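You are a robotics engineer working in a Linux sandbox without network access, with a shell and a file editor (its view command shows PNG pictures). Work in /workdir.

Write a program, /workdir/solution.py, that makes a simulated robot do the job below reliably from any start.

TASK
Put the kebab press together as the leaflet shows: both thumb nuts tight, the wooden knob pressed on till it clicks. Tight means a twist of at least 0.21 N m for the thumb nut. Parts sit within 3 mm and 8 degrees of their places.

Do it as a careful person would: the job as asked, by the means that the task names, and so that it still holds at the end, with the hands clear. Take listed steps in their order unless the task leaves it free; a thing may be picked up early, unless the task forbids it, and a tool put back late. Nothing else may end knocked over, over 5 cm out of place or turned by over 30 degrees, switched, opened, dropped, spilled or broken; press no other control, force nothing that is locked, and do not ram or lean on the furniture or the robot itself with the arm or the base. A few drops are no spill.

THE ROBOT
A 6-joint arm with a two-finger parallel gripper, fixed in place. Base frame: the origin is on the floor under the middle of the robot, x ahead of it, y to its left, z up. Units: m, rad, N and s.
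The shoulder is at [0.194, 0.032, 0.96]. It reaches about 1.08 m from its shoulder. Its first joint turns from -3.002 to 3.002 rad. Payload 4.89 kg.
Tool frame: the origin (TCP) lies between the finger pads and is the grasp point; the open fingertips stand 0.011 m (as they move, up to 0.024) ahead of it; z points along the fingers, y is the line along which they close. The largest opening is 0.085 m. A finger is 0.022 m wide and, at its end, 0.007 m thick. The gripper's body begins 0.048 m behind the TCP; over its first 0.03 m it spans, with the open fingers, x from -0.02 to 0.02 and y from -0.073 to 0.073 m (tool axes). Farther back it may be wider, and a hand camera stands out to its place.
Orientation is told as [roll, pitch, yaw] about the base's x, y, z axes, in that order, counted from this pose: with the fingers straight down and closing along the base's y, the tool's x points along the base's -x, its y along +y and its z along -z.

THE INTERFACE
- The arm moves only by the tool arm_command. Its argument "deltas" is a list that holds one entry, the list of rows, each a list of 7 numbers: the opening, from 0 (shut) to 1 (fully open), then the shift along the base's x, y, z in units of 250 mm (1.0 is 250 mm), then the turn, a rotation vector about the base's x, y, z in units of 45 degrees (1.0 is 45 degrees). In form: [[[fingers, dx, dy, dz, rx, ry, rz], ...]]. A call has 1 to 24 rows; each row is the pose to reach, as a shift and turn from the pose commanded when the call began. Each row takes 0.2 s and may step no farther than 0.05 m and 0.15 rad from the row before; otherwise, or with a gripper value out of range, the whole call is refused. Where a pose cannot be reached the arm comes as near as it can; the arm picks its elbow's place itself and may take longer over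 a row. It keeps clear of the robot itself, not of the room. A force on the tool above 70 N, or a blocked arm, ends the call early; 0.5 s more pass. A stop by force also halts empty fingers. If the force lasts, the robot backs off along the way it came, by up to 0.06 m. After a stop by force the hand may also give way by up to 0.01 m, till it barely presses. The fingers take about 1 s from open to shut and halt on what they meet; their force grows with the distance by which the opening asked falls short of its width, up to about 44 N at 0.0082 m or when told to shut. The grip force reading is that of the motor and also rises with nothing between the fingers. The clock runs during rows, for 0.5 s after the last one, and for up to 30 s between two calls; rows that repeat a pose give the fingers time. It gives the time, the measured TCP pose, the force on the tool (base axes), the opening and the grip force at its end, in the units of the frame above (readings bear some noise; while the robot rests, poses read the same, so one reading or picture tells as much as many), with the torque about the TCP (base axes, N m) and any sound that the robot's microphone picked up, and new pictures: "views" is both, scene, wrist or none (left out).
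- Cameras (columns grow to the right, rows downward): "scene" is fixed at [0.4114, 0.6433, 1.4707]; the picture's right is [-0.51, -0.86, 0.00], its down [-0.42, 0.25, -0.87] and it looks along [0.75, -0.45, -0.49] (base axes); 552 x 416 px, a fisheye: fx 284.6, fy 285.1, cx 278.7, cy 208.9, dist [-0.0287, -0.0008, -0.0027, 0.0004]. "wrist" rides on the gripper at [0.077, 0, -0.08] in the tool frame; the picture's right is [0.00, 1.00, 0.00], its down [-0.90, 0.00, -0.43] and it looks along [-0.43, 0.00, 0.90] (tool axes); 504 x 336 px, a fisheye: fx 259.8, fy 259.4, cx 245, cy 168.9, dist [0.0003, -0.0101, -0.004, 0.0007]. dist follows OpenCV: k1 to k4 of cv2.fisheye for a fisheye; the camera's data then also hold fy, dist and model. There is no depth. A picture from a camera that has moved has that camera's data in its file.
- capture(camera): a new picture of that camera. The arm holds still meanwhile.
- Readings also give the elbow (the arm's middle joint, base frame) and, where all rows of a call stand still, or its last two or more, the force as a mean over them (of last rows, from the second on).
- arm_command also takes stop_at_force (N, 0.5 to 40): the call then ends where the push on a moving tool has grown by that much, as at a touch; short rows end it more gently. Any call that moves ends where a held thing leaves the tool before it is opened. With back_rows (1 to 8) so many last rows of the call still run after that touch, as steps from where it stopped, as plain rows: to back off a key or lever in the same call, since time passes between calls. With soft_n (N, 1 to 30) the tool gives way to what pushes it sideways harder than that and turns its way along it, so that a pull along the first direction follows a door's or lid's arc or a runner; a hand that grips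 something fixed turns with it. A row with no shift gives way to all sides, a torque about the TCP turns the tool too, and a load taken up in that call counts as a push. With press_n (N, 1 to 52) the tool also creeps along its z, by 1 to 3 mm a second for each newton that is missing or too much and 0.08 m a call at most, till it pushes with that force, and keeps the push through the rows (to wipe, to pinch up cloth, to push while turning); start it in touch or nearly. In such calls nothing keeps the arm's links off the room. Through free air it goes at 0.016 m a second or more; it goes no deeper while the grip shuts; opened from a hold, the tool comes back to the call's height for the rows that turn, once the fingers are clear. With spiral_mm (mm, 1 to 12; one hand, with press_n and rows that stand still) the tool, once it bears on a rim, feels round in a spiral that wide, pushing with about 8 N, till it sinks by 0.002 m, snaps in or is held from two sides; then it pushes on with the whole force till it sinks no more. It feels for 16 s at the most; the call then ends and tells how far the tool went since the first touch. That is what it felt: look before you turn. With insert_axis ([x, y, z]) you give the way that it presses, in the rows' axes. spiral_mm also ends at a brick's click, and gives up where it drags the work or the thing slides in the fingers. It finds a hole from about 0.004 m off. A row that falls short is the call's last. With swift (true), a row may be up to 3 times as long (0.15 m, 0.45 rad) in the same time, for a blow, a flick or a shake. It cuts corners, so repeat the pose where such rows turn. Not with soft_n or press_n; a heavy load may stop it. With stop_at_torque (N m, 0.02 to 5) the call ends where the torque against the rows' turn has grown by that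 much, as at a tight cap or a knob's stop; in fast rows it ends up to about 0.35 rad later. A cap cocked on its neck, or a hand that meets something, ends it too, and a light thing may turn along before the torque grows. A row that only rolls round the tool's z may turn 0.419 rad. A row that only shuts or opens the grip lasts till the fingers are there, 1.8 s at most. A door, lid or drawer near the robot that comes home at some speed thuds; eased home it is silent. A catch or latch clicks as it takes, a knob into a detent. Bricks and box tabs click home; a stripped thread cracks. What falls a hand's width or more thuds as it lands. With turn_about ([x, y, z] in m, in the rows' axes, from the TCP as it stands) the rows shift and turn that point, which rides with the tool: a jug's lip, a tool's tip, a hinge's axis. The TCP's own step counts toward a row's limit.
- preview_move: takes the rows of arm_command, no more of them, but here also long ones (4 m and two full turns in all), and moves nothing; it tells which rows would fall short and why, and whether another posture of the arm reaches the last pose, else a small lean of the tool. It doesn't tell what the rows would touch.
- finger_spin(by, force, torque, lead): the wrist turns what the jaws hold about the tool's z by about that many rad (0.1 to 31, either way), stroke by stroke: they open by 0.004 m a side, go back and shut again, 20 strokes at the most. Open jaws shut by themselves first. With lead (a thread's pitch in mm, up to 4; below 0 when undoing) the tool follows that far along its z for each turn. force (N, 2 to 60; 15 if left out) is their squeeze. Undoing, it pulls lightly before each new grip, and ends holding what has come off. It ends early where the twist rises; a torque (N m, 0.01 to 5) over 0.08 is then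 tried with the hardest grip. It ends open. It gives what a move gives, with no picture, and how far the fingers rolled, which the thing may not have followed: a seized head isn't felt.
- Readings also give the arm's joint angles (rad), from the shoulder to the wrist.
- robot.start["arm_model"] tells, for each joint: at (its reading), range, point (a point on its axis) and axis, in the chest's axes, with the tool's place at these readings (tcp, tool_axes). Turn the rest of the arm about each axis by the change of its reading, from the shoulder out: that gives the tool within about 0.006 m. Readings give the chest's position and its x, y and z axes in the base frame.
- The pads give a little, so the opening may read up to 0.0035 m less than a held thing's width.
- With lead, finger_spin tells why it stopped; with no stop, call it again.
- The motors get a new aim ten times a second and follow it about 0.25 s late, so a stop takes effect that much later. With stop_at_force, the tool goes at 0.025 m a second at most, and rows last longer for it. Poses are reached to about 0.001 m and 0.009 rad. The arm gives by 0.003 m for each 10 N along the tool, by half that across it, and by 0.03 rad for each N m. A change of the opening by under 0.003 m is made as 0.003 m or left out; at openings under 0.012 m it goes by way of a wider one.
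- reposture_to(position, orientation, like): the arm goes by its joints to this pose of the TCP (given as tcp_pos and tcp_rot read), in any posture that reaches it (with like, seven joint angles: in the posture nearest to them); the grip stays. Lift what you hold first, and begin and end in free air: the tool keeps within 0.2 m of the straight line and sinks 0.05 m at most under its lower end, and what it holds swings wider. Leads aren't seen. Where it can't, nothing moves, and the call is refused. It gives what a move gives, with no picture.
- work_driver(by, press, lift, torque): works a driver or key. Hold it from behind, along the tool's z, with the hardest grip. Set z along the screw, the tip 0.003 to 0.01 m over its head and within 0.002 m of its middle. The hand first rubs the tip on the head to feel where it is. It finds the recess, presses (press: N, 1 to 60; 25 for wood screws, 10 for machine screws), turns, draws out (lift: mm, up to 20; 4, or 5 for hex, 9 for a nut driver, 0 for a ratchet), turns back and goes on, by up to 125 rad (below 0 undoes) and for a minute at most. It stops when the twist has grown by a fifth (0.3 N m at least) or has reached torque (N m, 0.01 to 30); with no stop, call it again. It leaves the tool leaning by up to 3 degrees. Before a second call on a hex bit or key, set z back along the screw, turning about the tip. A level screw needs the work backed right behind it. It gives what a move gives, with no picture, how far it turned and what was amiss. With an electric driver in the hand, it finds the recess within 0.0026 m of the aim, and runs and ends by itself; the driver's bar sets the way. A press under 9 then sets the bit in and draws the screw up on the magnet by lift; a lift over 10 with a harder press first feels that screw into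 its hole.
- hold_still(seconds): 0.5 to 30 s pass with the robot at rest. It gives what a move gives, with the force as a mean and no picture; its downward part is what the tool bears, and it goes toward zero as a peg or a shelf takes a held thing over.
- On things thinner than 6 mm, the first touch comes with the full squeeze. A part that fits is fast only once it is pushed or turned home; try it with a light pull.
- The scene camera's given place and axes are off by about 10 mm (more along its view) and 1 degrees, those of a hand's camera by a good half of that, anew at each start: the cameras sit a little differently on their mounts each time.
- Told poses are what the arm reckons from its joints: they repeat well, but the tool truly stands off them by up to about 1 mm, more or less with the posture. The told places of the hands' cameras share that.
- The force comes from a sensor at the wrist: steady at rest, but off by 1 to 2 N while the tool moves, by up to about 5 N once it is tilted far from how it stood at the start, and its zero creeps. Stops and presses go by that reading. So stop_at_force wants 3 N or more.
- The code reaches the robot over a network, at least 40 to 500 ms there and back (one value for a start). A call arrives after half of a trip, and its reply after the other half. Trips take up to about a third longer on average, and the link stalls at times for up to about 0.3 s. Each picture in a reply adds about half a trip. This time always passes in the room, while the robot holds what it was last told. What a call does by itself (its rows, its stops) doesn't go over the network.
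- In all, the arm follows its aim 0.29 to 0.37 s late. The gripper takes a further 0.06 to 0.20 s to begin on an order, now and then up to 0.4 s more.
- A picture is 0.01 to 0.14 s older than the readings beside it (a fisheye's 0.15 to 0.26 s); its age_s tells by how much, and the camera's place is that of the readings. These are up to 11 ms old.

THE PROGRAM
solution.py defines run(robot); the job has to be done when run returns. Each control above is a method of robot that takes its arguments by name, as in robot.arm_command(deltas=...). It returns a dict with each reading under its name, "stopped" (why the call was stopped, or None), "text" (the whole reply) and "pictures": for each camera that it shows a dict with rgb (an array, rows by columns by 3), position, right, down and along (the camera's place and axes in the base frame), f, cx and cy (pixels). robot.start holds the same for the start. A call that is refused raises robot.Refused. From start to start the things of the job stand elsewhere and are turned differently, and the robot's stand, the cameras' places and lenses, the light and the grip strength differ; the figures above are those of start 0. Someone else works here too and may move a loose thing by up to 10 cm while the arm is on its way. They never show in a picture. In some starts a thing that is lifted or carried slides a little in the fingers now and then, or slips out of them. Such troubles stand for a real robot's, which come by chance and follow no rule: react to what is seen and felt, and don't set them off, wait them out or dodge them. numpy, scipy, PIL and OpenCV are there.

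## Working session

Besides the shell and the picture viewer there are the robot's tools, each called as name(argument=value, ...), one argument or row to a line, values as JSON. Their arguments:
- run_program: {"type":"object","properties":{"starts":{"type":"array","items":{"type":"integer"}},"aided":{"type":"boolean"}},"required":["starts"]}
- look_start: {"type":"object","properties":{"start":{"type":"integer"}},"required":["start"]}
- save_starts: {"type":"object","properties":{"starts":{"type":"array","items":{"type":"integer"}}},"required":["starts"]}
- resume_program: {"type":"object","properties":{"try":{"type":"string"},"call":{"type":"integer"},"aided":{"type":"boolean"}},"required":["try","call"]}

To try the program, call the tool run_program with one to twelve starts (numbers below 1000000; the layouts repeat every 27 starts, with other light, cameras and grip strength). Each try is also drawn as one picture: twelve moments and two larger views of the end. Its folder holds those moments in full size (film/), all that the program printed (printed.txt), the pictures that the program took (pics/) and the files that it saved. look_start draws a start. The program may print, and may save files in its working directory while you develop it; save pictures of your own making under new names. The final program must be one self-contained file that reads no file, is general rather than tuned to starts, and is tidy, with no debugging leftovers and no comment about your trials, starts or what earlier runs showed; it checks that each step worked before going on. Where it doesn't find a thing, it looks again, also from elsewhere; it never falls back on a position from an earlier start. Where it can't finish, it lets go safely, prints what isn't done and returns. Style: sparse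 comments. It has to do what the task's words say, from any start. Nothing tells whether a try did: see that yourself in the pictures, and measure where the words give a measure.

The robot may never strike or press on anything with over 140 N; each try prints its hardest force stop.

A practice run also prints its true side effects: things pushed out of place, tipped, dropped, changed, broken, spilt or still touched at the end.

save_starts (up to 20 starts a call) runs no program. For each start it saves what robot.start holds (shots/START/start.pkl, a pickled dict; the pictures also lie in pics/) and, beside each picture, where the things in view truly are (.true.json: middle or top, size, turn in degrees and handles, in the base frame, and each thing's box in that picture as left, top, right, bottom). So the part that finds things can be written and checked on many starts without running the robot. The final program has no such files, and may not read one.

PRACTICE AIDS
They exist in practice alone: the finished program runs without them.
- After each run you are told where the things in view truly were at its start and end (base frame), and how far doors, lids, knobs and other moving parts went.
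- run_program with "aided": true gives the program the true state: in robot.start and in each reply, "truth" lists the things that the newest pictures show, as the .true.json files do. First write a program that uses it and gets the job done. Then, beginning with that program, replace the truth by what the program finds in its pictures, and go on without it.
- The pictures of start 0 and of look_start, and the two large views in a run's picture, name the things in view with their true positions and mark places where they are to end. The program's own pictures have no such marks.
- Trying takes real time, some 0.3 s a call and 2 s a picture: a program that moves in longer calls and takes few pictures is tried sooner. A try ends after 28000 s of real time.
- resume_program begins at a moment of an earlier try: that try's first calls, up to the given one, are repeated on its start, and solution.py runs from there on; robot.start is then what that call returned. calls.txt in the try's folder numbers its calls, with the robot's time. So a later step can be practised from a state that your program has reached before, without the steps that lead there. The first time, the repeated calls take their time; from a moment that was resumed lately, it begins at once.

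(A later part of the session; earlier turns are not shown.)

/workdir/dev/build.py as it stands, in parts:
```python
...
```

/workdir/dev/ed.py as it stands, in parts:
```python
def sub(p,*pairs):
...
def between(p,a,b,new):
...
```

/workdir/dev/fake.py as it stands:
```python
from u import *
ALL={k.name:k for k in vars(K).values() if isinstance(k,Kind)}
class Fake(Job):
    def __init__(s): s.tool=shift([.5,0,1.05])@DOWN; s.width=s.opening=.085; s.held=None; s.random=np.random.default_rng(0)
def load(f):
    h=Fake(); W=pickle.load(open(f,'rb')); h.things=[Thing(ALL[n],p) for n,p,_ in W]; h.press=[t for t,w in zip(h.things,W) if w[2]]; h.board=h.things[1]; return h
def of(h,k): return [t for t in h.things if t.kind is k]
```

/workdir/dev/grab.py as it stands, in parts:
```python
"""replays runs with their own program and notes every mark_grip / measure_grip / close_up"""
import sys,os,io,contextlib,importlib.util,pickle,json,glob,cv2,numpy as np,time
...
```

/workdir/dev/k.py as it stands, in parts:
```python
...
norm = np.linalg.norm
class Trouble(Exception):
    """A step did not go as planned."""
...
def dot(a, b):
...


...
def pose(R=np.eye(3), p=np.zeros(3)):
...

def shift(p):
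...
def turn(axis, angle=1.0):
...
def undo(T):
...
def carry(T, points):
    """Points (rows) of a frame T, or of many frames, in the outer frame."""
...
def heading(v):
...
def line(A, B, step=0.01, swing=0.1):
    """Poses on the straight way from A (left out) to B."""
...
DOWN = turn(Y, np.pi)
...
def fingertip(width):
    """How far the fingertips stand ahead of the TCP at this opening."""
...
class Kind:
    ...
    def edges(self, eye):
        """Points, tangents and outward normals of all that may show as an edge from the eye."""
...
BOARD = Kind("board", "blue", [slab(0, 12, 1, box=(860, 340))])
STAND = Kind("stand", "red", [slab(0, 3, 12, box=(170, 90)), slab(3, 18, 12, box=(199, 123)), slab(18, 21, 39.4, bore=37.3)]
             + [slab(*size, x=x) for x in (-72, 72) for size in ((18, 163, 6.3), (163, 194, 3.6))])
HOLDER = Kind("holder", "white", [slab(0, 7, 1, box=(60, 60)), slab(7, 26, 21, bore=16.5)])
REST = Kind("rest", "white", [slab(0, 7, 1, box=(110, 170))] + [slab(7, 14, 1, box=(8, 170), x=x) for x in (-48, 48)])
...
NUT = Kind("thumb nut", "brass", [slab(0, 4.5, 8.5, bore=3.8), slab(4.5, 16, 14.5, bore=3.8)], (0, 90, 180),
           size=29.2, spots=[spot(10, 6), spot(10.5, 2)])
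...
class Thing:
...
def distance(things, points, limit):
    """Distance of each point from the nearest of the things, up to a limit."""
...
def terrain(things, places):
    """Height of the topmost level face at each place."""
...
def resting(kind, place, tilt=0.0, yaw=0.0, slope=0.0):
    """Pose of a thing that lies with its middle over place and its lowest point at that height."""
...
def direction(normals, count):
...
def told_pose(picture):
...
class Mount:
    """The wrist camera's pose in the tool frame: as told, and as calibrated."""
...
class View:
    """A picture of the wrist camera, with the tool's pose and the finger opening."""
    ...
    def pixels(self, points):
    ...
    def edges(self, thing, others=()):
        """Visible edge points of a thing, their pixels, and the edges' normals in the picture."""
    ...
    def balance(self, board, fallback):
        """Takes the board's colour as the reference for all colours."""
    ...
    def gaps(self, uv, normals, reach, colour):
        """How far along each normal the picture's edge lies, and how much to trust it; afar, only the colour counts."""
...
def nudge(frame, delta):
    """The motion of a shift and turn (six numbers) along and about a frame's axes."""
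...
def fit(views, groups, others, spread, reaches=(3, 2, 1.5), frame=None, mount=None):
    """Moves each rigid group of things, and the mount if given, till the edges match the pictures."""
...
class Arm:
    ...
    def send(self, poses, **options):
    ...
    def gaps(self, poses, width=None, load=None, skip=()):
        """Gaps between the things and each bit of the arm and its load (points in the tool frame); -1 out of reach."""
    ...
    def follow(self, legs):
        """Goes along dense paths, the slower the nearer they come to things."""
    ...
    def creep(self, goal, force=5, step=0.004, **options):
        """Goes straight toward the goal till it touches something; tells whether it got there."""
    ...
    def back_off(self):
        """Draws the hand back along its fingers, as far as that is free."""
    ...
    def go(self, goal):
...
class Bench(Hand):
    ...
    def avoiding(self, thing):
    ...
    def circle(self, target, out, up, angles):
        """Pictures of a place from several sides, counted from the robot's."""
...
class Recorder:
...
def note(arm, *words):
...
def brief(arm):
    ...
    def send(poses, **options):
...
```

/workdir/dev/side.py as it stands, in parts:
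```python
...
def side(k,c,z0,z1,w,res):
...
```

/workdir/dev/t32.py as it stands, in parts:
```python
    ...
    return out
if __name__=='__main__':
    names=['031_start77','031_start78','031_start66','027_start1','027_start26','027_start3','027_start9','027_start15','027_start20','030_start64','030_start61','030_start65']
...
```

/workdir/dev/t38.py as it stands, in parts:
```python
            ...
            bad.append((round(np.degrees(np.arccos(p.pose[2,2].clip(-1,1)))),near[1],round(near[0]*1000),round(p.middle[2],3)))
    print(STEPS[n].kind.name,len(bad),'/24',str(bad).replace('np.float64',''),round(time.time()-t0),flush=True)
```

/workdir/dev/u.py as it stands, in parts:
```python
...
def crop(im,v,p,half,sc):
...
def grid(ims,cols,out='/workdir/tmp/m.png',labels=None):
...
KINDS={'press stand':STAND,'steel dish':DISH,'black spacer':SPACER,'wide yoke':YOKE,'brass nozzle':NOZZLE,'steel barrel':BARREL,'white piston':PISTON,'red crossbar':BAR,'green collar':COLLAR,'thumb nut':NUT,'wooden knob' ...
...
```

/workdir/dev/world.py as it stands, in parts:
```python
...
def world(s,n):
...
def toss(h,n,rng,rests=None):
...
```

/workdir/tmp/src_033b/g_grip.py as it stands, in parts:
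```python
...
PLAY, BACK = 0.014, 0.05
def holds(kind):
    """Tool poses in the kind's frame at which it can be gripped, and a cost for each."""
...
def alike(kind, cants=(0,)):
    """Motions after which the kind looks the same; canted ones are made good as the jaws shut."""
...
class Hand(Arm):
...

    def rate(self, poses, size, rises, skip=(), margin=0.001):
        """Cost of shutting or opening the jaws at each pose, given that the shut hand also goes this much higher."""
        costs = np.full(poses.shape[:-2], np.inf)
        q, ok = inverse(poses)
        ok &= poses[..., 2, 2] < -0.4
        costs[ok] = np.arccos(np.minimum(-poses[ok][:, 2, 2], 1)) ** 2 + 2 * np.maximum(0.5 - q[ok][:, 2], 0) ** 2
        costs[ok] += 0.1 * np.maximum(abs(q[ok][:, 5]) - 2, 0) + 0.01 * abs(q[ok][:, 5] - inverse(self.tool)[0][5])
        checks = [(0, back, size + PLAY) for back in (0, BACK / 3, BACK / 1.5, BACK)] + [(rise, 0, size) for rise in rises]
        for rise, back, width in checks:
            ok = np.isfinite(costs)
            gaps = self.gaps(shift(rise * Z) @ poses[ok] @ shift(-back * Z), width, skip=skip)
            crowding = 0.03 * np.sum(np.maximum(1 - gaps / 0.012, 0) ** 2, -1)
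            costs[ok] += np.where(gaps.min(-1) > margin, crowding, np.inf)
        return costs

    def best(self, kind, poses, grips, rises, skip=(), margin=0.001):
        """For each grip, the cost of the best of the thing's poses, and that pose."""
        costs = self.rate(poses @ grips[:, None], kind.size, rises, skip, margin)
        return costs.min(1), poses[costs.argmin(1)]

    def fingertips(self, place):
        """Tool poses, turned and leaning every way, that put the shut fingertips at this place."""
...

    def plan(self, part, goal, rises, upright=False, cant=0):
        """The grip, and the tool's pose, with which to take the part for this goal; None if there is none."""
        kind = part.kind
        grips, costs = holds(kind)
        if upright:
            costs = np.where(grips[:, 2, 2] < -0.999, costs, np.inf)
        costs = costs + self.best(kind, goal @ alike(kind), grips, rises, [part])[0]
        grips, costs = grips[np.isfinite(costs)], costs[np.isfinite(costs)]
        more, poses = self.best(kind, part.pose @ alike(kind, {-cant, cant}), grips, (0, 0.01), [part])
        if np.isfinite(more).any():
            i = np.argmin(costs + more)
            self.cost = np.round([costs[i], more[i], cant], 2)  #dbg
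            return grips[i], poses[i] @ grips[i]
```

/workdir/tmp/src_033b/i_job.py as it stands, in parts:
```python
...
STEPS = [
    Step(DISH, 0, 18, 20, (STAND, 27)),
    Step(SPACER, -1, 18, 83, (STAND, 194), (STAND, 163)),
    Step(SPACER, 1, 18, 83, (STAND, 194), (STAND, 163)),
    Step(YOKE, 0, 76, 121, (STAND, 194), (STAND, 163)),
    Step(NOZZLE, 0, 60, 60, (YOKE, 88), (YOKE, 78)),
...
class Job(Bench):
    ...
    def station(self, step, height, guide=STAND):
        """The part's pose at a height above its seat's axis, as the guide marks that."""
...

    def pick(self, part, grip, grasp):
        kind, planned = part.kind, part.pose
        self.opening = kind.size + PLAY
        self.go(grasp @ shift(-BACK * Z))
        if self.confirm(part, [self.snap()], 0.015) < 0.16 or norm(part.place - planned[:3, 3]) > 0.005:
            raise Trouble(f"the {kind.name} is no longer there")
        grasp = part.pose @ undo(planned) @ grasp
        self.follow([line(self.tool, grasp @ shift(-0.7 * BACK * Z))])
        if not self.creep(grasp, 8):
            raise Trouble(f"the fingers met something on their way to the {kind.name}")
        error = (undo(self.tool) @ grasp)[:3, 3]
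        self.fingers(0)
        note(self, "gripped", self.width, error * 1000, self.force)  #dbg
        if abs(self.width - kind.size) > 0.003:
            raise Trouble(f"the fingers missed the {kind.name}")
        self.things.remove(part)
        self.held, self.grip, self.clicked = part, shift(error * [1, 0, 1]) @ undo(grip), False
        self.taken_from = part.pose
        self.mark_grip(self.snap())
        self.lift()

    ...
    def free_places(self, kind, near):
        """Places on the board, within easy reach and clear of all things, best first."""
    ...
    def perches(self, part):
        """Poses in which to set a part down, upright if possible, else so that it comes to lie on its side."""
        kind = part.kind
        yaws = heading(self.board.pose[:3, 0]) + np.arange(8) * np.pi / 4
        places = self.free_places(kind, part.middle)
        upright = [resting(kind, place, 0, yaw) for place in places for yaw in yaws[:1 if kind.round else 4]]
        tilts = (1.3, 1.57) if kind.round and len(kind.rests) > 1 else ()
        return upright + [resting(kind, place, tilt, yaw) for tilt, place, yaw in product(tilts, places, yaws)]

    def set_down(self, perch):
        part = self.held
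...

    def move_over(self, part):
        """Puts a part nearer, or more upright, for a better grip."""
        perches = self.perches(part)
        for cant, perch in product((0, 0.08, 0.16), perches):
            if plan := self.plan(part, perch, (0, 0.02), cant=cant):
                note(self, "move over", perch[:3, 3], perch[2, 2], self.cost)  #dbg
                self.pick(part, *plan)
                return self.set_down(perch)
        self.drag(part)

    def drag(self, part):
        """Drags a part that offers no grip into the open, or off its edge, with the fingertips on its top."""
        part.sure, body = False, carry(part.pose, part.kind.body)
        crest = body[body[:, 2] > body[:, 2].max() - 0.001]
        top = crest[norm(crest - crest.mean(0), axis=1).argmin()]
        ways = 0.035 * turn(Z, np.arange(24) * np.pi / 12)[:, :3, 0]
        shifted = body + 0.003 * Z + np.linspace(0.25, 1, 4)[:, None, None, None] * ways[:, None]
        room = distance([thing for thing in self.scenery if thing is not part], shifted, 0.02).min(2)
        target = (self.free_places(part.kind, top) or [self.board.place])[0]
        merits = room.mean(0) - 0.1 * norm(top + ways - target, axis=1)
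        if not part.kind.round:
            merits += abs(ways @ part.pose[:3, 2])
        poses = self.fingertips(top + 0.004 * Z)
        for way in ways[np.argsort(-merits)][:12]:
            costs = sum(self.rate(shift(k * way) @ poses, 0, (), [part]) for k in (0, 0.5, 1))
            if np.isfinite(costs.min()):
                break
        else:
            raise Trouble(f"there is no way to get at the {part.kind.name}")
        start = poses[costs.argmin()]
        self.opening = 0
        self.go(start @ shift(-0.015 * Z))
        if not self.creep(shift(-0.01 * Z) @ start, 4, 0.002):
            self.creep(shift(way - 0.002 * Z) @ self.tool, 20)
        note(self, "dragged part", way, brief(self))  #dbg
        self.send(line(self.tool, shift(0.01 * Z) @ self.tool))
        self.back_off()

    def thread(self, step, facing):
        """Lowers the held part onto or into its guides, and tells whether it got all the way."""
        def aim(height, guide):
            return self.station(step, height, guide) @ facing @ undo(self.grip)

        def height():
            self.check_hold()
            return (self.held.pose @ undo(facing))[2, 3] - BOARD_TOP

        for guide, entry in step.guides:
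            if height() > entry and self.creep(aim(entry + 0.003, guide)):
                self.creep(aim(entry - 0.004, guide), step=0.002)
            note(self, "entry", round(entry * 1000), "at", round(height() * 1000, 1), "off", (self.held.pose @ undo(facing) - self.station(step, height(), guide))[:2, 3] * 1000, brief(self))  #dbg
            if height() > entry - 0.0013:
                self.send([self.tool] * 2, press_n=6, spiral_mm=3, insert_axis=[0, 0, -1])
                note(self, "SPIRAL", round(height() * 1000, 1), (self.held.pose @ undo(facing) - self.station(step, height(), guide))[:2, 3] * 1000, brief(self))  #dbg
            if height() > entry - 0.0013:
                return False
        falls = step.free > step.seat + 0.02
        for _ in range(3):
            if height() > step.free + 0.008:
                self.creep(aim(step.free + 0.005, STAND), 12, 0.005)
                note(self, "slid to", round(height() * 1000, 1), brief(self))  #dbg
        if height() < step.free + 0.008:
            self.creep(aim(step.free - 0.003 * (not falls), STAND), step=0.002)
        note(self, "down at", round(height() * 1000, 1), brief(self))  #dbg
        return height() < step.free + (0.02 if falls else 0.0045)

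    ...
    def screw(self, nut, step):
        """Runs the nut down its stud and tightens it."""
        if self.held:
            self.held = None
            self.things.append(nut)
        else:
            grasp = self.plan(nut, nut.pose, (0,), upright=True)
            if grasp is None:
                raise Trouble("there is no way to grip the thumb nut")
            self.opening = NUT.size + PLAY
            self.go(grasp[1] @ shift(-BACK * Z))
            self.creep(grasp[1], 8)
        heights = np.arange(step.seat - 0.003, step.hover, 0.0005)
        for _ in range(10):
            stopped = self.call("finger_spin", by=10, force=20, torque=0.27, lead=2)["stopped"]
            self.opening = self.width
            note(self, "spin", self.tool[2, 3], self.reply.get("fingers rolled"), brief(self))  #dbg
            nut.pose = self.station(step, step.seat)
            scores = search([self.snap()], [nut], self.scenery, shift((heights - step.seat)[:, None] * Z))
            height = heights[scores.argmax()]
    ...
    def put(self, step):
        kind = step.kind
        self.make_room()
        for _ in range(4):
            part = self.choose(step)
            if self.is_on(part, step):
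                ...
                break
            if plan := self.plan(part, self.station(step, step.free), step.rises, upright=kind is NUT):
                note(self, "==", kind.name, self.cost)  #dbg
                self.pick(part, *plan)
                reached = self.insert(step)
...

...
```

```bash
cd /workdir/dev; cat > e.py <<'EOF'
from ed import *
sub('g_grip.py',
('def rate(self, poses, size, rises, skip=(), margin=0.001):','def rate(self, poses, size, rises, skip=(), margin=0.001, play=PLAY):'),
('checks = [(0, back, size + PLAY) for back','checks = [(0, back, size + play) for back'),
('def best(self, kind, poses, grips, rises, skip=(), margin=0.001):','def best(self, kind, poses, grips, rises, skip=(), **leeway):'),
('kind.size, rises, skip, margin)','kind.size, rises, skip, **leeway)'))
between('g_grip.py','    def plan(self',None,'''    def plan(self, part, goals, rises, upright=False, cant=0, play=PLAY):
        """The first of the goals to which the part can be taken, the grip for that, and the tool's pose; else None."""
        kind = part.kind
        grips, costs = holds(kind)
        more, poses = self.best(kind, part.pose @ alike(kind, {-cant, cant}), grips, (0, 0.01), [part], play=play)
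        ok = np.isfinite(more) & (grips[:, 2, 2] < (-0.999 if upright else 2))
        grips, poses, costs = grips[ok], poses[ok], (costs + more)[ok]
        for goal in goals if ok.any() else ():
            totals = costs + self.best(kind, goal @ alike(kind), grips, rises, [part])[0]
            if np.isfinite(totals).any():
                i = totals.argmin()
                self.cost = np.round([totals[i] - more[ok][i], more[ok][i], cant, play], 3)  #dbg
                return goal, grips[i], poses[i] @ grips[i]
''')
sub('i_job.py',
('''    def pick(self, part, grip, grasp):
        kind, planned = part.kind, part.pose
        self.opening = kind.size + PLAY''','''    def pick(self, part, grip, grasp, play=PLAY):
        kind, planned = part.kind, part.pose
        self.opening = kind.size + play'''),
('grasp = self.plan(nut, nut.pose, (0,), upright=True)\n            if grasp is None:','plan = self.plan(nut, [nut.pose], (0,), upright=True)\n            if not plan:'),
('''self.go(grasp[1] @ shift(-BACK * Z))
            self.creep(grasp[1], 8)''','''self.go(plan[2] @ shift(-BACK * Z))
            self.creep(plan[2], 8)'''),
('self.plan(part, self.station(step, step.free), step.rises','self.plan(part, [self.station(step, step.free)], step.rises'),
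('''                self.pick(part, *plan)
                reached''','''                self.pick(part, *plan[1:])
                reached'''),
('''"""Poses in which to set a part down, upright if possible, else so that it comes to lie on its side."""''','''"""Poses in which to set a part down: upright if possible, else on its side, else upside down."""'''),
('''        tilts = (1.3, 1.57) if kind.round and len(kind.rests) > 1 else ()
        return upright + [resting(kind, place, tilt, yaw) for tilt, place, yaw in product(tilts, places, yaws)]
''','''        tilts = (1.3, 1.57) if kind.round and len(kind.rests) > 1 else ()
        lying = [resting(kind, place, tilt, yaw) for tilt, place, yaw in product(tilts, places, yaws)]
        return upright + lying + [resting(kind, place, np.pi) for place in places if np.pi in kind.rests]
'''))
between('i_job.py','    def move_over(self','    def thread(self','''    def move_over(self, part):
        """Puts a part nearer, or more upright, for a better grip."""
        perches = self.perches(part)
        for play, cant in product((PLAY, PLAY / 2), (0, 0.08, 0.16)):
            if plan := self.plan(part, perches, (0, 0.02), cant=cant, play=play):
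                perch, grip, grasp = plan
                note(self, "move over", perch[:3, 3], perch[2, 2], self.cost)  #dbg
                self.pick(part, grip, grasp, play)
                return self.set_down(perch)
        self.push(part)

    def push(self, part):
        """Pushes a part that offers no grip into the open, or off its edge, with the shut fingertips."""
        kind, body, middle = part.kind, carry(part.pose, part.kind.body), part.middle
        ways = turn(Z, heading(part.pose[:3, 0]) + np.arange(24) * np.pi / 12)[:, :3, 0]
        shifts = np.linspace(0.01, 0.04, 4)[:, None, None] * ways
        room = distance([thing for thing in self.scenery if thing is not part], body + 0.003 * Z + shifts[:, :, None], 0.02).min(2)
        target = (self.free_places(kind, middle) or [self.board.place])[0]
        steps = terrain([self.board], middle + shifts + kind.half[1] * ways) - terrain([self.board], middle[None])
        merits = room.mean(0) - abs(steps).mean(0) - 0.1 * norm(middle + shifts[-1] - target, axis=1)
        if not kind.round:
            merits += 0.03 * abs(ways @ part.pose[:3, 2])
        height = body[:, 2].min() + 0.004 if kind.round else body[:, 2].max() - 0.007
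        for way in ways[np.argsort(-merits)]:
            ahead = (body - middle)[abs((body - middle) @ np.cross(Z, way)) < 0.012] @ way
            poses = self.fingertips(np.r_[middle[:2], height] + (ahead.min(initial=0) - 0.013) * way)
            costs = self.rate(poses, 0, ()) + sum(self.rate(shift(k * way) @ poses, 0, (), [part]) for k in (0.022, 0.045))
            if np.isfinite(costs.min()):
                break
        else:
            raise Trouble(f"there is no way to get at the {kind.name}")
        start, part.sure, self.opening = poses[costs.argmin()], False, 0
        self.go(start @ shift(-BACK * Z))
        if self.creep(start):
            self.creep(shift(0.045 * way) @ start, 10)
        note(self, "pushed part", way, brief(self))  #dbg
        with self.avoiding(Thing(kind, shift(0.04 * way) @ part.pose)):
            self.things.remove(part)
            self.follow([line(self.tool, shift(-0.006 * way) @ self.tool @ shift(-BACK * Z))])
        part.pose = shift(((self.tool @ shift(BACK * Z) - start)[:3, 3] @ way) * way) @ part.pose
        self.things.append(part)

''')
EOF
python3 e.py; cat ../tmp/grab?.txt
```

```text
034_start106 41 diverged None of 429 149s
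034_start104 52 diverged None of 664 302s
034_start107 81 diverged None of 1171 773s
034_start105 37 diverged None of 441 258s
```

```bash
cd /workdir/dev; export OMP_NUM_THREADS=1 OPENBLAS_NUM_THREADS=1; cat > e.py <<'EOF'
from ed import *
between('i_job.py','        with self.avoiding(Thing(kind, shift(0.04','    def thread(self','''        part.pose = shift(max((self.tool - start)[:3, 3] @ way - 0.006, 0) * way) @ part.pose
        self.send(line(self.tool, shift(-0.006 * way) @ self.tool))
        self.back_off()

''')
EOF
python3 e.py; cat > t42.py <<'EOF'
"""tossed parts that roll on till they meet something: what does move_over do"""
from world import *
class Done(Exception): pass
def roll(h,p,rng):
    others=[t for t in h.scenery if t is not p]; d=turn(Z,rng.uniform(0,6.28))[:3,0]*.003; sink=0
    for k in range(rng.integers(0,50)):
        T=shift(d)@p.pose; b=carry(T,p.kind.body); z=terrain([h.board]+[t for t in others if t.kind in (STAND,REST,HOLDER)],b).max()
        if z>b[:,2].min()+.001: break
        T[2,3]+=z-b[:,2].min()
        if distance(others,carry(T,p.kind.body)+.001*Z,.01).min()<=0: break
        p.pose=T
def trial(h,p,st):
    if h.plan(p,[h.station(st,st.free)],st.rises,upright=st.kind is NUT): return 'direct'
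    def pick(part,grip,grasp,play=PLAY): raise Done('over' if play==PLAY else 'narrow')
    def go(T): h.start=T; raise Done('push')
    h.pick=pick; h.go=go
    try: h.move_over(p)
    except Done as d: return str(d)
    except Trouble: return 'NONE'
if __name__=='__main__':
  import collections
  rng=np.random.default_rng(0)
  for n in (1,3,4,5,6,7,8,10,11):
    C=collections.Counter(); bad=[];t0=time.time()
    for i in range(24):
        s=int(rng.choice([0,2,4,5,6,7,8,11,13,18,19,21,22,25]))
        try: h=world(s,n); p=toss(h,n,rng)
        except (ValueError,IndexError): continue
        roll(h,p,rng); r=trial(h,p,STEPS[n]); C[r]+=1
        if r in ('push','NONE'):
            near=min((distance([t],carry(p.pose,p.kind.body)+.003*Z,.1).min(),t.kind.name) for t in h.scenery if t is not p)
            bad.append((r,round(np.degrees(np.arccos(p.pose[2,2].clip(-1,1)))),near[1],round(near[0]*1000),round(p.middle[2],3)))
    print(STEPS[n].kind.name,dict(C),str(bad).replace('np.float64',''),round(time.time()-t0),flush=True)
EOF
timeout 570 python3 t42.py; cat ../tmp/grab?.txt
```

```text
034_start106 41 diverged None of 429 149s
034_start104 52 diverged None of 664 302s
034_start102 54 diverged None of 882 600s
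034_start107 81 diverged None of 1171 773s
034_start105 37 diverged None of 441 258sTraceback (most recent call last):
  File "/workdir/dev/t42.py", line 29, in <module>
    roll(h,p,rng); r=trial(h,p,STEPS[n]); C[r]+=1
                     ~~~~~^^^^^^^^^^^^^^
  File "/workdir/dev/t42.py", line 17, in trial
    try: h.move_over(p)
         ~~~~~~~~~~~^^^
  File "/workdir/dev/k.py", line 1372, in move_over
    note(self, "move over", perch[:3, 3], perch[2, 2], self.cost)  #dbg
    ~~~~^^^^^^^^^^^^^^^^^^^^^^^^^^^^^^^^^^^^^^^^^^^^^^^^^^^^^^^^^
  File "/workdir/dev/k.py", line 1723, in note
    arm.robot.notes.append(" ".join(map(str, ["[%d %.0fs]" % (len(arm.robot.log) - 1, arm.reply.get("clock", 0)), *words])))
    ^^^^^^^^^
AttributeError: 'Fake' object has no attribute 'robot'
```

```bash
cd /workdir/dev; export OMP_NUM_THREADS=1 OPENBLAS_NUM_THREADS=1; sed -i 's/^class Done/K.note=lambda *a:None\nclass Done/' t42.py; timeout 570 python3 t42.py; cat ../tmp/grab?.txt
```

```text
spacer {'direct': 21, 'push': 1, 'over': 2} [('push', 90, 'stand', 1, (0.764))] 8
yoke {'push': 22, 'direct': 2} [('push', 90, 'stand', 3, (0.781)), ('push', 90, 'stand', 3, (0.799)), ('push', 90, 'dish', 0, (0.799)), ('push', 90, 'stand', 16, (0.781)), ('push', 90, 'leaflet', 41, (0.769)), ('push', 90, 'rest', 1, (0.788)), ('push', 90, 'spacer', 0, (0.799)), ('push', 90, 'stand', 1, (0.781)), ('push', 90, 'stand', 25, (0.781)), ('push', 90, 'stand', 1, (0.781)), ('push', 90, 'spacer', 2, (0.799)), ('push', 90, 'crossbar', 16, (0.781)), ('push', 90, 'rest', 2, (0.781)), ('push', 90, 'stand', 9, (0.781)), ('push', 90, 'stand', 42, (0.781)), ('push', 90, 'crossbar', 2, (0.781)), ('push', 90, 'dish', -1, (0.799)), ('push', 0, 'leaflet', -1, (0.746)), ('push', 90, 'stand', 1, (0.781)), ('push', 90,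 'crossbar', 0, (0.781)), ('push', 90, 'stand', 1, (0.781)), ('push', 90, 'crossbar', 0, (0.799))] 9
nozzle {'direct': 20, 'over': 4} [] 7
barrel {'direct': 17, 'over': 7} [] 4
piston {'over': 6, 'direct': 17, 'push': 1} [('push', 99, 'dish', 0, (0.787))] 9
crossbar {'direct': 8, 'push': 15, 'over': 1} [('push', 90, 'leaflet', 2, (0.769)), ('push', 90, 'rest', 1, (0.769)), ('push', 90, 'leaflet', 2, (0.769)), ('push', 90, 'rest', 27, (0.769)), ('push', 90, 'rest', 5, (0.769)), ('push', 0, 'stand', 0, (0.759)), ('push', 90, 'stand', 0, (0.769)), ('push', 90, 'leaflet', 21, (0.769)), ('push', 90, 'rest', 18, (0.769)), ('push', 90, 'stand', 1, (0.769)), ('push', 90, 'rest', 1, (0.769)), ('push', 90, 'stand', 1, (0.769)), ('push', 90, 'stand', 39, (0.769)), ('push', 90, 'rest', 0, (0.776)), ('push', 90, 'rest', 34, (0.769))] 7
thumb nut {'direct': 10, 'over': 13, 'narrow': 1} [] 9
collar {'direct': 23, 'NONE': 1} [('NONE', 0, 'leaflet', 1, (0.748))] 7
knob {'direct': 16, 'over': 7} [] 6
034_start106 41 diverged None of 429 149s
034_start104 52 diverged None of 664 302s
034_start102 54 diverged None of 882 600s
034_start107 81 diverged None of 1171 773s
034_start105 37 diverged None of 441 258s
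```

```bash
cd /workdir/dev; export OMP_NUM_THREADS=1 OPENBLAS_NUM_THREADS=1; cat > t43.py <<'EOF'
from t42 import *
def job(e):
    h=Fake(); h.things=[Thing(ALL[n],p) for n,p in e['things']]; h.board=h.things[1]; stand=of(h,STAND)[0]; h.press=[stand]
    for st in STEPS[:e['press']-1]:
        h.press.append(min([t for t in h.loose if t.kind is st.kind],key=lambda t:norm(t.place-h.station(st,st.seat)[:3,3])))
    return h
if __name__=='__main__':
  for e in pickle.load(open('/workdir/tmp/grips/034_start107.pkl','rb')):
    if e['what']=='close_up' and e['c'] in range(355,412) or e['what']=='close_up' and e['c'] in range(800,826):
        h=job(e); p=Thing(ALL[e['kind']],e['found'][0][1]); h.things.append(p); K.note=lambda *a:print('   ',*a[1:])
        print(e['c'],e['kind'],p.middle,trial(h,p,STEPS[e['press']-1]),getattr(h,'start',np.eye(4))[:3,2:].T.ravel())
EOF
python3 t43.py;  cat ../tmp/grab?.txt; ps aux | grep grab.py | head -3 | cut -c1-150
```

```text
358 crossbar [0.7595 0.112  0.7829] push [ 0.      0.     -1.      0.7795  0.1118  0.8664]
370 crossbar [0.7172 0.1082 0.759 ] push [ 0.      0.     -1.      0.7144  0.2109  0.8326]
383 crossbar [0.7173 0.1081 0.759 ] push [ 0.      0.     -1.      0.7147  0.2109  0.8326]
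396 crossbar [0.7174 0.108  0.759 ] push [ 0.      0.     -1.      0.7147  0.2108  0.8326]
    move over [ 0.7353 -0.4289  0.788 ] -1.0 [0.153 0.158 0.08  0.014]
803 knob [ 0.9686 -0.1214  0.758 ] over [0. 0. 1. 0. 0. 0.]
    move over [ 0.7353 -0.4289  0.788 ] -1.0 [0.153 0.157 0.08  0.014]
815 knob [ 0.9686 -0.1214  0.758 ] over [0. 0. 1. 0. 0. 0.]
034_start106 41 diverged None of 429 149s
034_start104 52 diverged None of 664 302s
034_start102 54 diverged None of 882 600s
034_start107 81 diverged None of 1171 773s
034_start105 37 diverged None of 441 258s
agent    10101  0.0  0.0   4320  2676 ?        S    03:38   0:00 grep grab.py
```

```bash
sleep 575; cat /workdir/tmp/grab?.txt | wc -l
```

```text
9
```

```bash
sleep 575; cat /workdir/tmp/grab?.txt | wc -l
```

```text
12
```

```bash
sleep 575; cat /workdir/tmp/grab?.txt
```

```text
034_start106 41 diverged None of 429 149s
034_start104 52 diverged None of 664 302s
034_start102 54 diverged None of 882 600s
033_start87 22 diverged None of 502 345s
033_start83 74 diverged None of 1059 1203s
034_start107 81 diverged None of 1171 773s
034_start105 37 diverged None of 441 258s
034_start103 28 diverged None of 325 133s
033_start93 39 diverged None of 409 130s
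033_start85 38 diverged None of 443 144s
033_start81 42 diverged None of 943 477s
032_start95 55 diverged None of 623 241s
032_start41 32 diverged None of 332 88s
031_start79 35 diverged None of 313 79s
031_start77 29 diverged None of 292 71s
031_start75 30 diverged None of 295 88s
031_start72 33 diverged None of 306 83s
031_start67 32 diverged None of 309 66s
030_start65 35 diverged None of 406 137s
030_start62 34 diverged None of 303 86s
```

```bash
cd /workdir/dev; export OMP_NUM_THREADS=1 OPENBLAS_NUM_THREADS=1; cat > t44.py <<'EOF'
"""mark/measure variants on recorded pictures"""
from fake import *
import collections
K.note=lambda *a:None; K.describe=lambda *a:''
def view(e,file=None,lens=None,width=None):
    m=Mount(e['told']); m.true=e['true']; v=View({**(lens or e['lens']),'rgb':cv2.imread(file or e['file'])[...,::-1].copy()},width or e['width'],m)
    v.balance(Thing(BOARD,e['things'][1][1]),e['ref']); return v
def true(e,p):
    t=[x for x in e['truth'] if KINDS.get(x['name']) is ALL[e['kind']]]
    t=t and min(t,key=lambda x:norm(p-x['centre']))
    return t if t and norm(p-t['centre'])<.03 else None
def chains():
    for f in sorted(glob.glob('/workdir/tmp/grips/*.pkl')):
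        cur=None
        for e in pickle.load(open(f,'rb')):
            if e['what']=='mark_grip':
                if cur and len(cur)>1: yield cur
                cur=[e]
            elif e['what']=='measure_grip' and cur and abs(e['width']-ALL[e['kind']].size)<.004: cur.append(e)
        if cur and len(cur)>1: yield cur
def run_chain(cls,ch,views):
    h=cls(); e=ch[0]; k=ALL[e['kind']]; h.grip=e['grip']; h.held=Thing(k,e['tool']@h.grip); out=[]; base=None
    for e,v in zip(ch,views):
        h.things=[Thing(ALL[n],p) for n,p in e['things']]; h.tool=e['tool']; h.width=e['width']; h.held.pose=h.tool@h.grip
        slid=h.mark_grip(v) if e is ch[0] else h.measure_grip(v)
        t=true(e,h.held.middle)
        if not t:
            if e is ch[0]: return []
            continue
        err=(h.held.middle-t['centre'])
        if e is ch[0]: base=err@h.tool[:3,:3]; continue
        tilt=np.degrees(np.arccos(h.held.pose[2,2].clip(-1,1))); dt=abs(tilt-t['tilt'])
        out.append((e['run'],e['c'],k.name,(err@h.tool[:3,:3]-base)*1000,min(dt,abs(180-tilt-t['tilt'])),bool(slid)))
    return out
def compare(V,least=3.5,kinds=None):
    R={n:[] for n in V}
    for ch in chains():
        if kinds and ch[0]['kind'] not in kinds: continue
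        views=[view(e) for e in ch[:4]]
        for n,cls in V.items(): R[n]+=run_chain(cls,ch[:4],views)
    pickle.dump(R,open('/workdir/tmp/t44.pkl','wb'))
    for n,r in R.items():
        E=np.array([norm(x[3][[0,2]]) for x in r]); T=np.array([x[4] for x in r])
        print(n,len(r),'rms %.2f'%np.sqrt((E**2).mean()),'>2.5',(E>2.5).sum(),'>3.5',(E>3.5).sum(),'>5',(E>5).sum(),'tilt>2.5',(T>2.5).sum(),'slid',sum(x[5] for x in r))
        print('   ',[(x[0][1:3]+x[0][9:].rjust(4,'_'),x[1],x[2][:4],*x[3][[0,2]].round().astype(int).tolist()) for x in r if norm(x[3][[0,2]])>least])
def variant(weak=0,**kw):
    class V(Fake):
        def mark_grip(self, view):
            part = self.held
            fit([view], [[part]], self.scenery, [0.0006] * 3 + [0.008] * 3, (4, 3, 2, 1.5))
            points, uv, normals = view.edges(part, self.scenery)
            slopes = dot(view.slopes(points), normals[:, None])
            moved = points + slopes * (view.gaps(uv, normals, 2.5, part.kind.colour)[0] / dot(slopes, slopes))[:, None]
            sharp = view.support(view.pixels(moved), normals) > 0.25
            keep = np.flatnonzero(sharp | bool(weak))[::1 + len(points) // 500]
            points = np.where(sharp[:, None], moved, points)
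            local = carry(undo(part.pose if kw.get('fitted') else self.tool @ self.grip), points[keep])
            part.pose = self.tool @ self.grip
            self.marks = local, normals[keep], np.where(sharp, 1, weak)[keep]
        def measure_grip(self, view):
            (points, normals, trust), pads = self.marks, shift((fingertip(self.width) - 0.008) * Z)
            bins = direction(normals, 4)
            weights = trust / (np.bincount(bins, trust)[bins] + 5)
            def scores(moves):
                support = view.support(view.pixels(carry(self.tool @ nudge(pads, moves) @ self.grip, points)), normals)
                return support @ weights * (1 - kw.get('pen',12) * norm(moves[:, :3], axis=1) - abs(moves[:, 4]))
            best = np.zeros(6)
            for size, ranges in ((1, ((-10, 11), (-5, 20), (-12, 13))), (0.25, [(-4, 5)] * 3)):
                ticks = np.array([(x, 0, z, 0, pitch, 0) for x, z, pitch in product(*(range(*ends) for ends in ranges))])
                moves = best + size * ticks * np.repeat([0.0008, 0.025], 3)
                best = moves[scores(moves).argmax()]
            still, moved = scores(np.array([0 * best, best]))
            if slid := moved > 1.12 * still:
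                self.grip = nudge(pads, best) @ self.grip
                self.held.pose = self.tool @ self.grip
            return slid
    return V
if __name__=='__main__':
    compare({'now':variant(),'weak.5':variant(.5),'weak.5 pen25':variant(.5,pen=25)})
EOF
sleep 400; cat /workdir/tmp/grab?.txt | wc -l
```

```text
23
```

```bash
cd /workdir/dev; export OMP_NUM_THREADS=1 OPENBLAS_NUM_THREADS=1; sleep 300; cat /workdir/tmp/grab?.txt | wc -l; pgrep -f grab.py
```

```text
23
9984
```

```bash
cd /workdir/dev; cat /workdir/tmp/grab?.txt | wc -l; pgrep -af grab.py | cut -c1-400; ls ../tmp/grips; ls t44.py t43.py; tail -3 ../tmp/grabA.txt ../tmp/grabB.txt
```

```text
23
030_start54.pkl
030_start58.pkl
030_start60.pkl
030_start62.pkl
030_start65.pkl
031_start67.pkl
031_start72.pkl
031_start75.pkl
031_start77.pkl
031_start79.pkl
032_start41.pkl
032_start95.pkl
033_start81.pkl
033_start83.pkl
033_start85.pkl
033_start87.pkl
033_start93.pkl
034_start102.pkl
034_start103.pkl
034_start104.pkl
034_start105.pkl
034_start106.pkl
034_start107.pkl
t43.py
t44.pytail: option used in invalid context -- 3
```

```bash
cd /workdir/dev; export OMP_NUM_THREADS=1 OPENBLAS_NUM_THREADS=1; pkill -f grab.py; sleep 1
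nohup python3 grab.py 032_start68 032_start14 031_start78 031_start76 031_start73 031_start66 030_start64 030_start61 030_start59 030_start56 > ../tmp/grabC.txt 2>&1 &
time timeout 560 python3 t44.py
```

```text
now 413 rms 2.37 >2.5 37 >3.5 20 >5 6 tilt>2.5 22 slid 132
    [('30__58', 124, 'nozz', -3, 4), ('30__65', 179, 'pist', 0, -4), ('32__95', 223, 'pist', 2, -3), ('32__95', 231, 'pist', 2, -3), ('34_102', 179, 'nozz', -4, 3), ('34_104', 277, 'spac', -2, 3), ('34_104', 279, 'spac', -2, 3), ('34_104', 317, 'nozz', -2, 3), ('34_104', 319, 'nozz', -3, 3), ('34_104', 329, 'nozz', -4, 5), ('34_106', 43, 'dish', 16, -11), ('34_106', 45, 'dish', 17, -13), ('34_106', 142, 'yoke', 4, -2), ('34_106', 144, 'yoke', 4, -2), ('34_106', 221, 'cros', 3, -4), ('34_106', 223, 'cros', 3, -3), ('34_106', 225, 'cros', 3, -4), ('34_107', 757, 'knob', -8, 13), ('34_107', 759, 'knob', -8, 12), ('34_107', 761, 'knob', -7, 13)]
weak.5 413 rms 2.27 >2.5 33 >3.5 22 >5 6 tilt>2.5 21 slid 127
    [('30__58', 124, 'nozz', -3, 4), ('30__65', 179, 'pist', 0, -4), ('32__95', 223, 'pist', 2, -3), ('32__95', 231, 'pist', 2, -3), ('34_102', 169, 'nozz', -2, 3), ('34_102', 179, 'nozz', -3, 2), ('34_102', 394, 'pist', -1, 4), ('34_104', 277, 'spac', -2, 3), ('34_104', 279, 'spac', -2, 3), ('34_104', 317, 'nozz', -2, 3), ('34_104', 319, 'nozz', -3, 3), ('34_104', 329, 'nozz', -4, 5), ('34_106', 43, 'dish', 16, -11), ('34_106', 45, 'dish', 17, -13), ('34_106', 142, 'yoke', 4, -2), ('34_106', 144, 'yoke', 4, -2), ('34_106', 221, 'cros', 3, -4), ('34_106', 223, 'cros', 3, -3), ('34_106', 225, 'cros', 3, -4), ('34_107', 757, 'knob', -7, 11), ('34_107', 759, 'knob', -7, 10), ('34_107', 761, 'knob', -6, 11)]
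weak.5 pen25 413 rms 2.15 >2.5 27 >3.5 16 >5 6 tilt>2.5 22 slid 120
    [('30__54', 155, 'pist', 0, -5), ('30__54', 157, 'pist', -1, -5), ('30__58', 124, 'nozz', -3, 4), ('30__65', 179, 'pist', 0, -4), ('32__95', 223, 'pist', 1, -6), ('32__95', 231, 'pist', 1, -6), ('34_102', 179, 'nozz', -3, 3), ('34_104', 319, 'nozz', -3, 3), ('34_104', 329, 'nozz', -3, 4), ('34_106', 43, 'dish', 22, -15), ('34_106', 45, 'dish', 16, -13), ('34_106', 142, 'yoke', 4, -2), ('34_106', 144, 'yoke', 4, -2), ('34_106', 221, 'cros', 3, -2), ('34_106', 223, 'cros', 3, -2), ('34_106', 225, 'cros', 3, -3)]
real	5m25.495s
user	4m28.907s
sys	0m49.457s
```

```bash
cd /workdir/dev; export OMP_NUM_THREADS=1 OPENBLAS_NUM_THREADS=1; cat > t45.py <<'EOF'
from t44 import *
ims=[]
want=[(a.split(':')[0],int(a.split(':')[1])) for a in sys.argv[1:]]
for ch in chains():
    for j,e in enumerate(ch):
        if (e['run'],e['c']) in want:
            h=variant()(); m=ch[0]; k=ALL[m['kind']]; h.grip=m['grip']; h.held=Thing(k,m['tool']@h.grip); h.things=[Thing(ALL[n],p) for n,p in m['things']]; h.tool=m['tool']; h.width=m['width']
            v=view(m); h.mark_grip(v); u=view(e); sc=3
            for w,g in ((v,m['grip']),(u,m['grip']),(u,e['after'])):
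                im=cv2.resize((255*(w.rgb[...,::-1]/255)**.7).astype(np.uint8),None,fx=sc,fy=sc,interpolation=cv2.INTER_CUBIC)
                for p in w.pixels(carry(w.tool@g,h.marks[0])): cv2.circle(im,tuple(np.rint(((p+0.5)*sc-0.5)*16).astype(int)),16,(0,255,0),-1,cv2.LINE_AA,4)
                ims.append(crop(im,w,(w.tool@m['grip']@shift(k.height/2*Z))[:3,3],80,sc))
grid(ims,3)
EOF
python3 t45.py 034_start107:757 034_start104:317 030_start58:124
```

```text
(no output)
```

View /workdir/tmp/m.png

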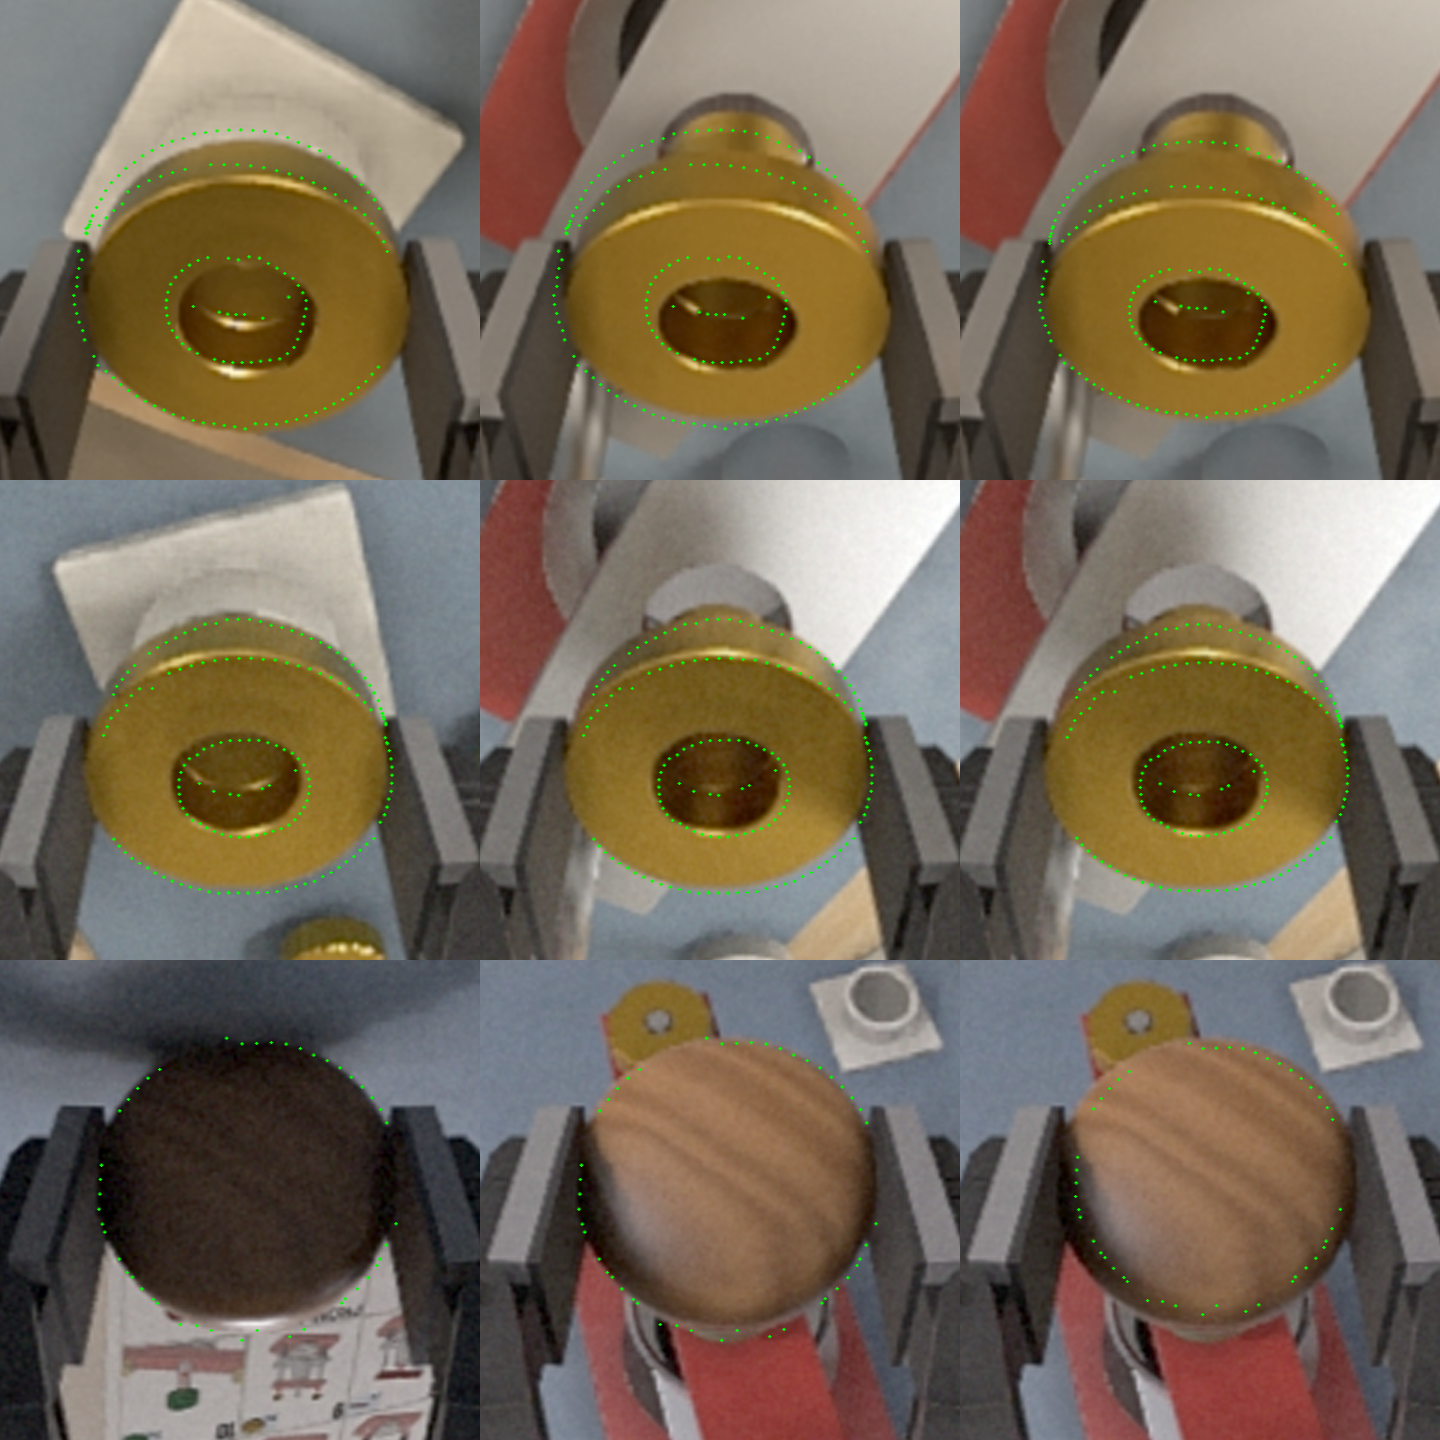

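```bash
cd /workdir/dev; export OMP_NUM_THREADS=1 OPENBLAS_NUM_THREADS=1; cat > t46.py <<'EOF'
from t44 import *
D=[]
for ch in chains():
    for e in ch:
        T=told_pose(e['lens'])@undo(e['told']); d=undo(e['tool'])@T
        D.append(np.r_[d[:3,3],Rotation.from_matrix(d[:3,:3]).as_rotvec()]*1000)
        if (e['run'],e['c']) in (('034_start107',757),('034_start104',317),('030_start58',124)) or e is ch[0] and any((x['run'],x['c']) in (('034_start107',757),('034_start104',317),('030_start58',124)) for x in ch): print(e['run'],e['c'],e['what'],D[-1].round(2),e['file'][-22:],e['lens'].get('age_s'))
D=np.array(D); print(D.std(0),abs(D).max(0)); print(ch[0]['lens'])
EOF
python3 t46.py; cat ../tmp/grabC.txt
```

```text
030_start58 109 mark_grip [ 1.54 -1.79 -0.01 -4.09  0.55  0.42] t58/pics/135_wrist.png 0.194
030_start58 124 measure_grip [ 1.54 -0.87 -0.12 -4.5  -0.85  1.42] t58/pics/153_wrist.png 0.203
034_start104 313 mark_grip [-1.66  1.24  0.22 -1.3   1.18  0.32] 104/pics/359_wrist.png 0.218
034_start104 317 measure_grip [-1.32  0.25  0.05 -0.17  0.01  0.5 ] 104/pics/363_wrist.png 0.211
034_start107 752 mark_grip [-0.63  0.5   0.05 -2.31  0.85 -1.22] 107/pics/816_wrist.png 0.215
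034_start107 757 measure_grip [-0.96 -0.32 -0.67  1.13  0.1  -1.33] 107/pics/821_wrist.png 0.219
[1.0191 0.8118 0.2823 1.1462 1.2595 0.8043] [2.518  2.481  1.0135 5.2679 5.0392 3.1492]
{'position': [0.6367, -0.509, 0.792], 'right': [-0.4512, 0.8865, 0.1023], 'down': [0.3771, 0.0855, 0.9222], 'along': [0.8088, 0.4547, -0.3729], 'f': 259.8, 'cx': 245.0, 'cy': 168.9, 'fy': 259.4, 'dist': [0.0003, -0.0101, -0.004, 0.0007], 'model': 'fisheye', 'age_s': 0.215}
032_start68 31 diverged None of 322 105s
032_start14 26 diverged None of 281 69s
031_start78 35 diverged None of 367 138s
```

```bash
cd /workdir/dev; export OMP_NUM_THREADS=1 OPENBLAS_NUM_THREADS=1; cat > t47.py <<'EOF'
from u import *
for name in ('030_start58','034_start104','034_start107','034_start103','031_start75','031_start77','032_start14'):
    log=json.load(open('/workdir/runs/%s/log.json'%name)); A=[];B=[]
    for n,k,r in log:
        if isinstance(r,str) or 'wrist' not in r['pictures']: continue
        A.append(pose(Rotation.from_euler("xyz", r["tcp_rot"]).as_matrix(), r["tcp_pos"]) @ DOWN); B.append(told_pose(r['pictures']['wrist']))
    A=np.array(A);B=np.array(B); M=undo(A[0])@B[0]; V=B@undo(M)
    dp=(V-A)[:,:3,3]*1000; dr=Rotation.from_matrix(V[:,:3,:3]@A[:,:3,:3].transpose(0,2,1)).as_rotvec()*1000
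    J=np.concatenate([A[:,:3,:3],np.tile(np.eye(3),(len(A),1,1))],2).reshape(-1,6)
    x=np.linalg.lstsq(J,dp.ravel(),rcond=None)[0]; y=np.linalg.lstsq(J,dr.ravel(),rcond=None)[0]
    print(name,len(A),'pos raw',dp.std(0).round(2),'tool',x[:3].round(2),'base',x[3:].round(2),'resid',(dp.ravel()-J@x).reshape(-1,3).std(0).round(2))
    print('      rot raw',dr.std(0).round(2),'tool',y[:3].round(2),'base',y[3:].round(2),'resid',(dr.ravel()-J@y).reshape(-1,3).std(0).round(2))
EOF
python3 t47.py
```

```text
030_start58 82 pos raw [0.54 0.81 0.22] tool [ 0.39 -1.1   0.06] base [0.43 1.09 0.19] resid [0.17 0.15 0.18]
      rot raw [1.68 1.46 0.68] tool [-2.47  0.59  0.16] base [-1.44 -0.12 -0.19] resid [0.61 0.62 0.63]
034_start104 197 pos raw [1.04 1.06 0.29] tool [-0.66  1.4   0.23] base [-0.59 -1.15  0.14] resid [0.15 0.16 0.17]
      rot raw [1.22 1.13 0.67] tool [-0.14  1.48  0.67] base [-0.01 -0.66  0.35] resid [0.63 0.6  0.63]
034_start107 331 pos raw [0.76 0.72 0.25] tool [-0.64 -0.86  0.25] base [-0.67  1.05  0.17] resid [0.16 0.16 0.15]
      rot raw [0.8  0.7  0.64] tool [-0.14  0.58  0.46] base [0.27 0.44 1.68] resid [0.63 0.63 0.62]
034_start103 87 pos raw [0.43 0.52 0.19] tool [ 0.61 -0.29  0.07] base [0.92 0.5  0.01] resid [0.15 0.16 0.18]
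      rot raw [0.9  0.82 0.72] tool [ 0.02  0.68 -2.27] base [-0.09 -1.3  -2.23] resid [0.67 0.65 0.73]
031_start75 80 pos raw [0.72 0.89 0.26] tool [-1.38  0.34  0.15] base [-1.2  -0.42  0.2 ] resid [0.14 0.14 0.17]
      rot raw [0.7  0.66 0.56] tool [-0.22  0.37  0.06] base [-0.47 -0.78 -0.05] resid [0.66 0.61 0.56]
031_start77 80 pos raw [0.86 0.8  0.25] tool [1.33 0.29 0.35] base [ 1.22 -0.35  0.28] resid [0.16 0.16 0.16]
      rot raw [0.85 0.96 0.66] tool [ 0.73 -0.88  0.45] base [-0.28 -0.    0.45] resid [0.54 0.62 0.67]
032_start14 73 pos raw [0.35 0.28 0.16] tool [ 0.49 -0.15  0.18] base [0.72 0.47 0.21] resid [0.15 0.15 0.15]
      rot raw [0.84 0.79 0.57] tool [-0.48 -0.73 -0.77] base [-0.39  0.29 -0.55] resid [0.7  0.58 0.56]
```

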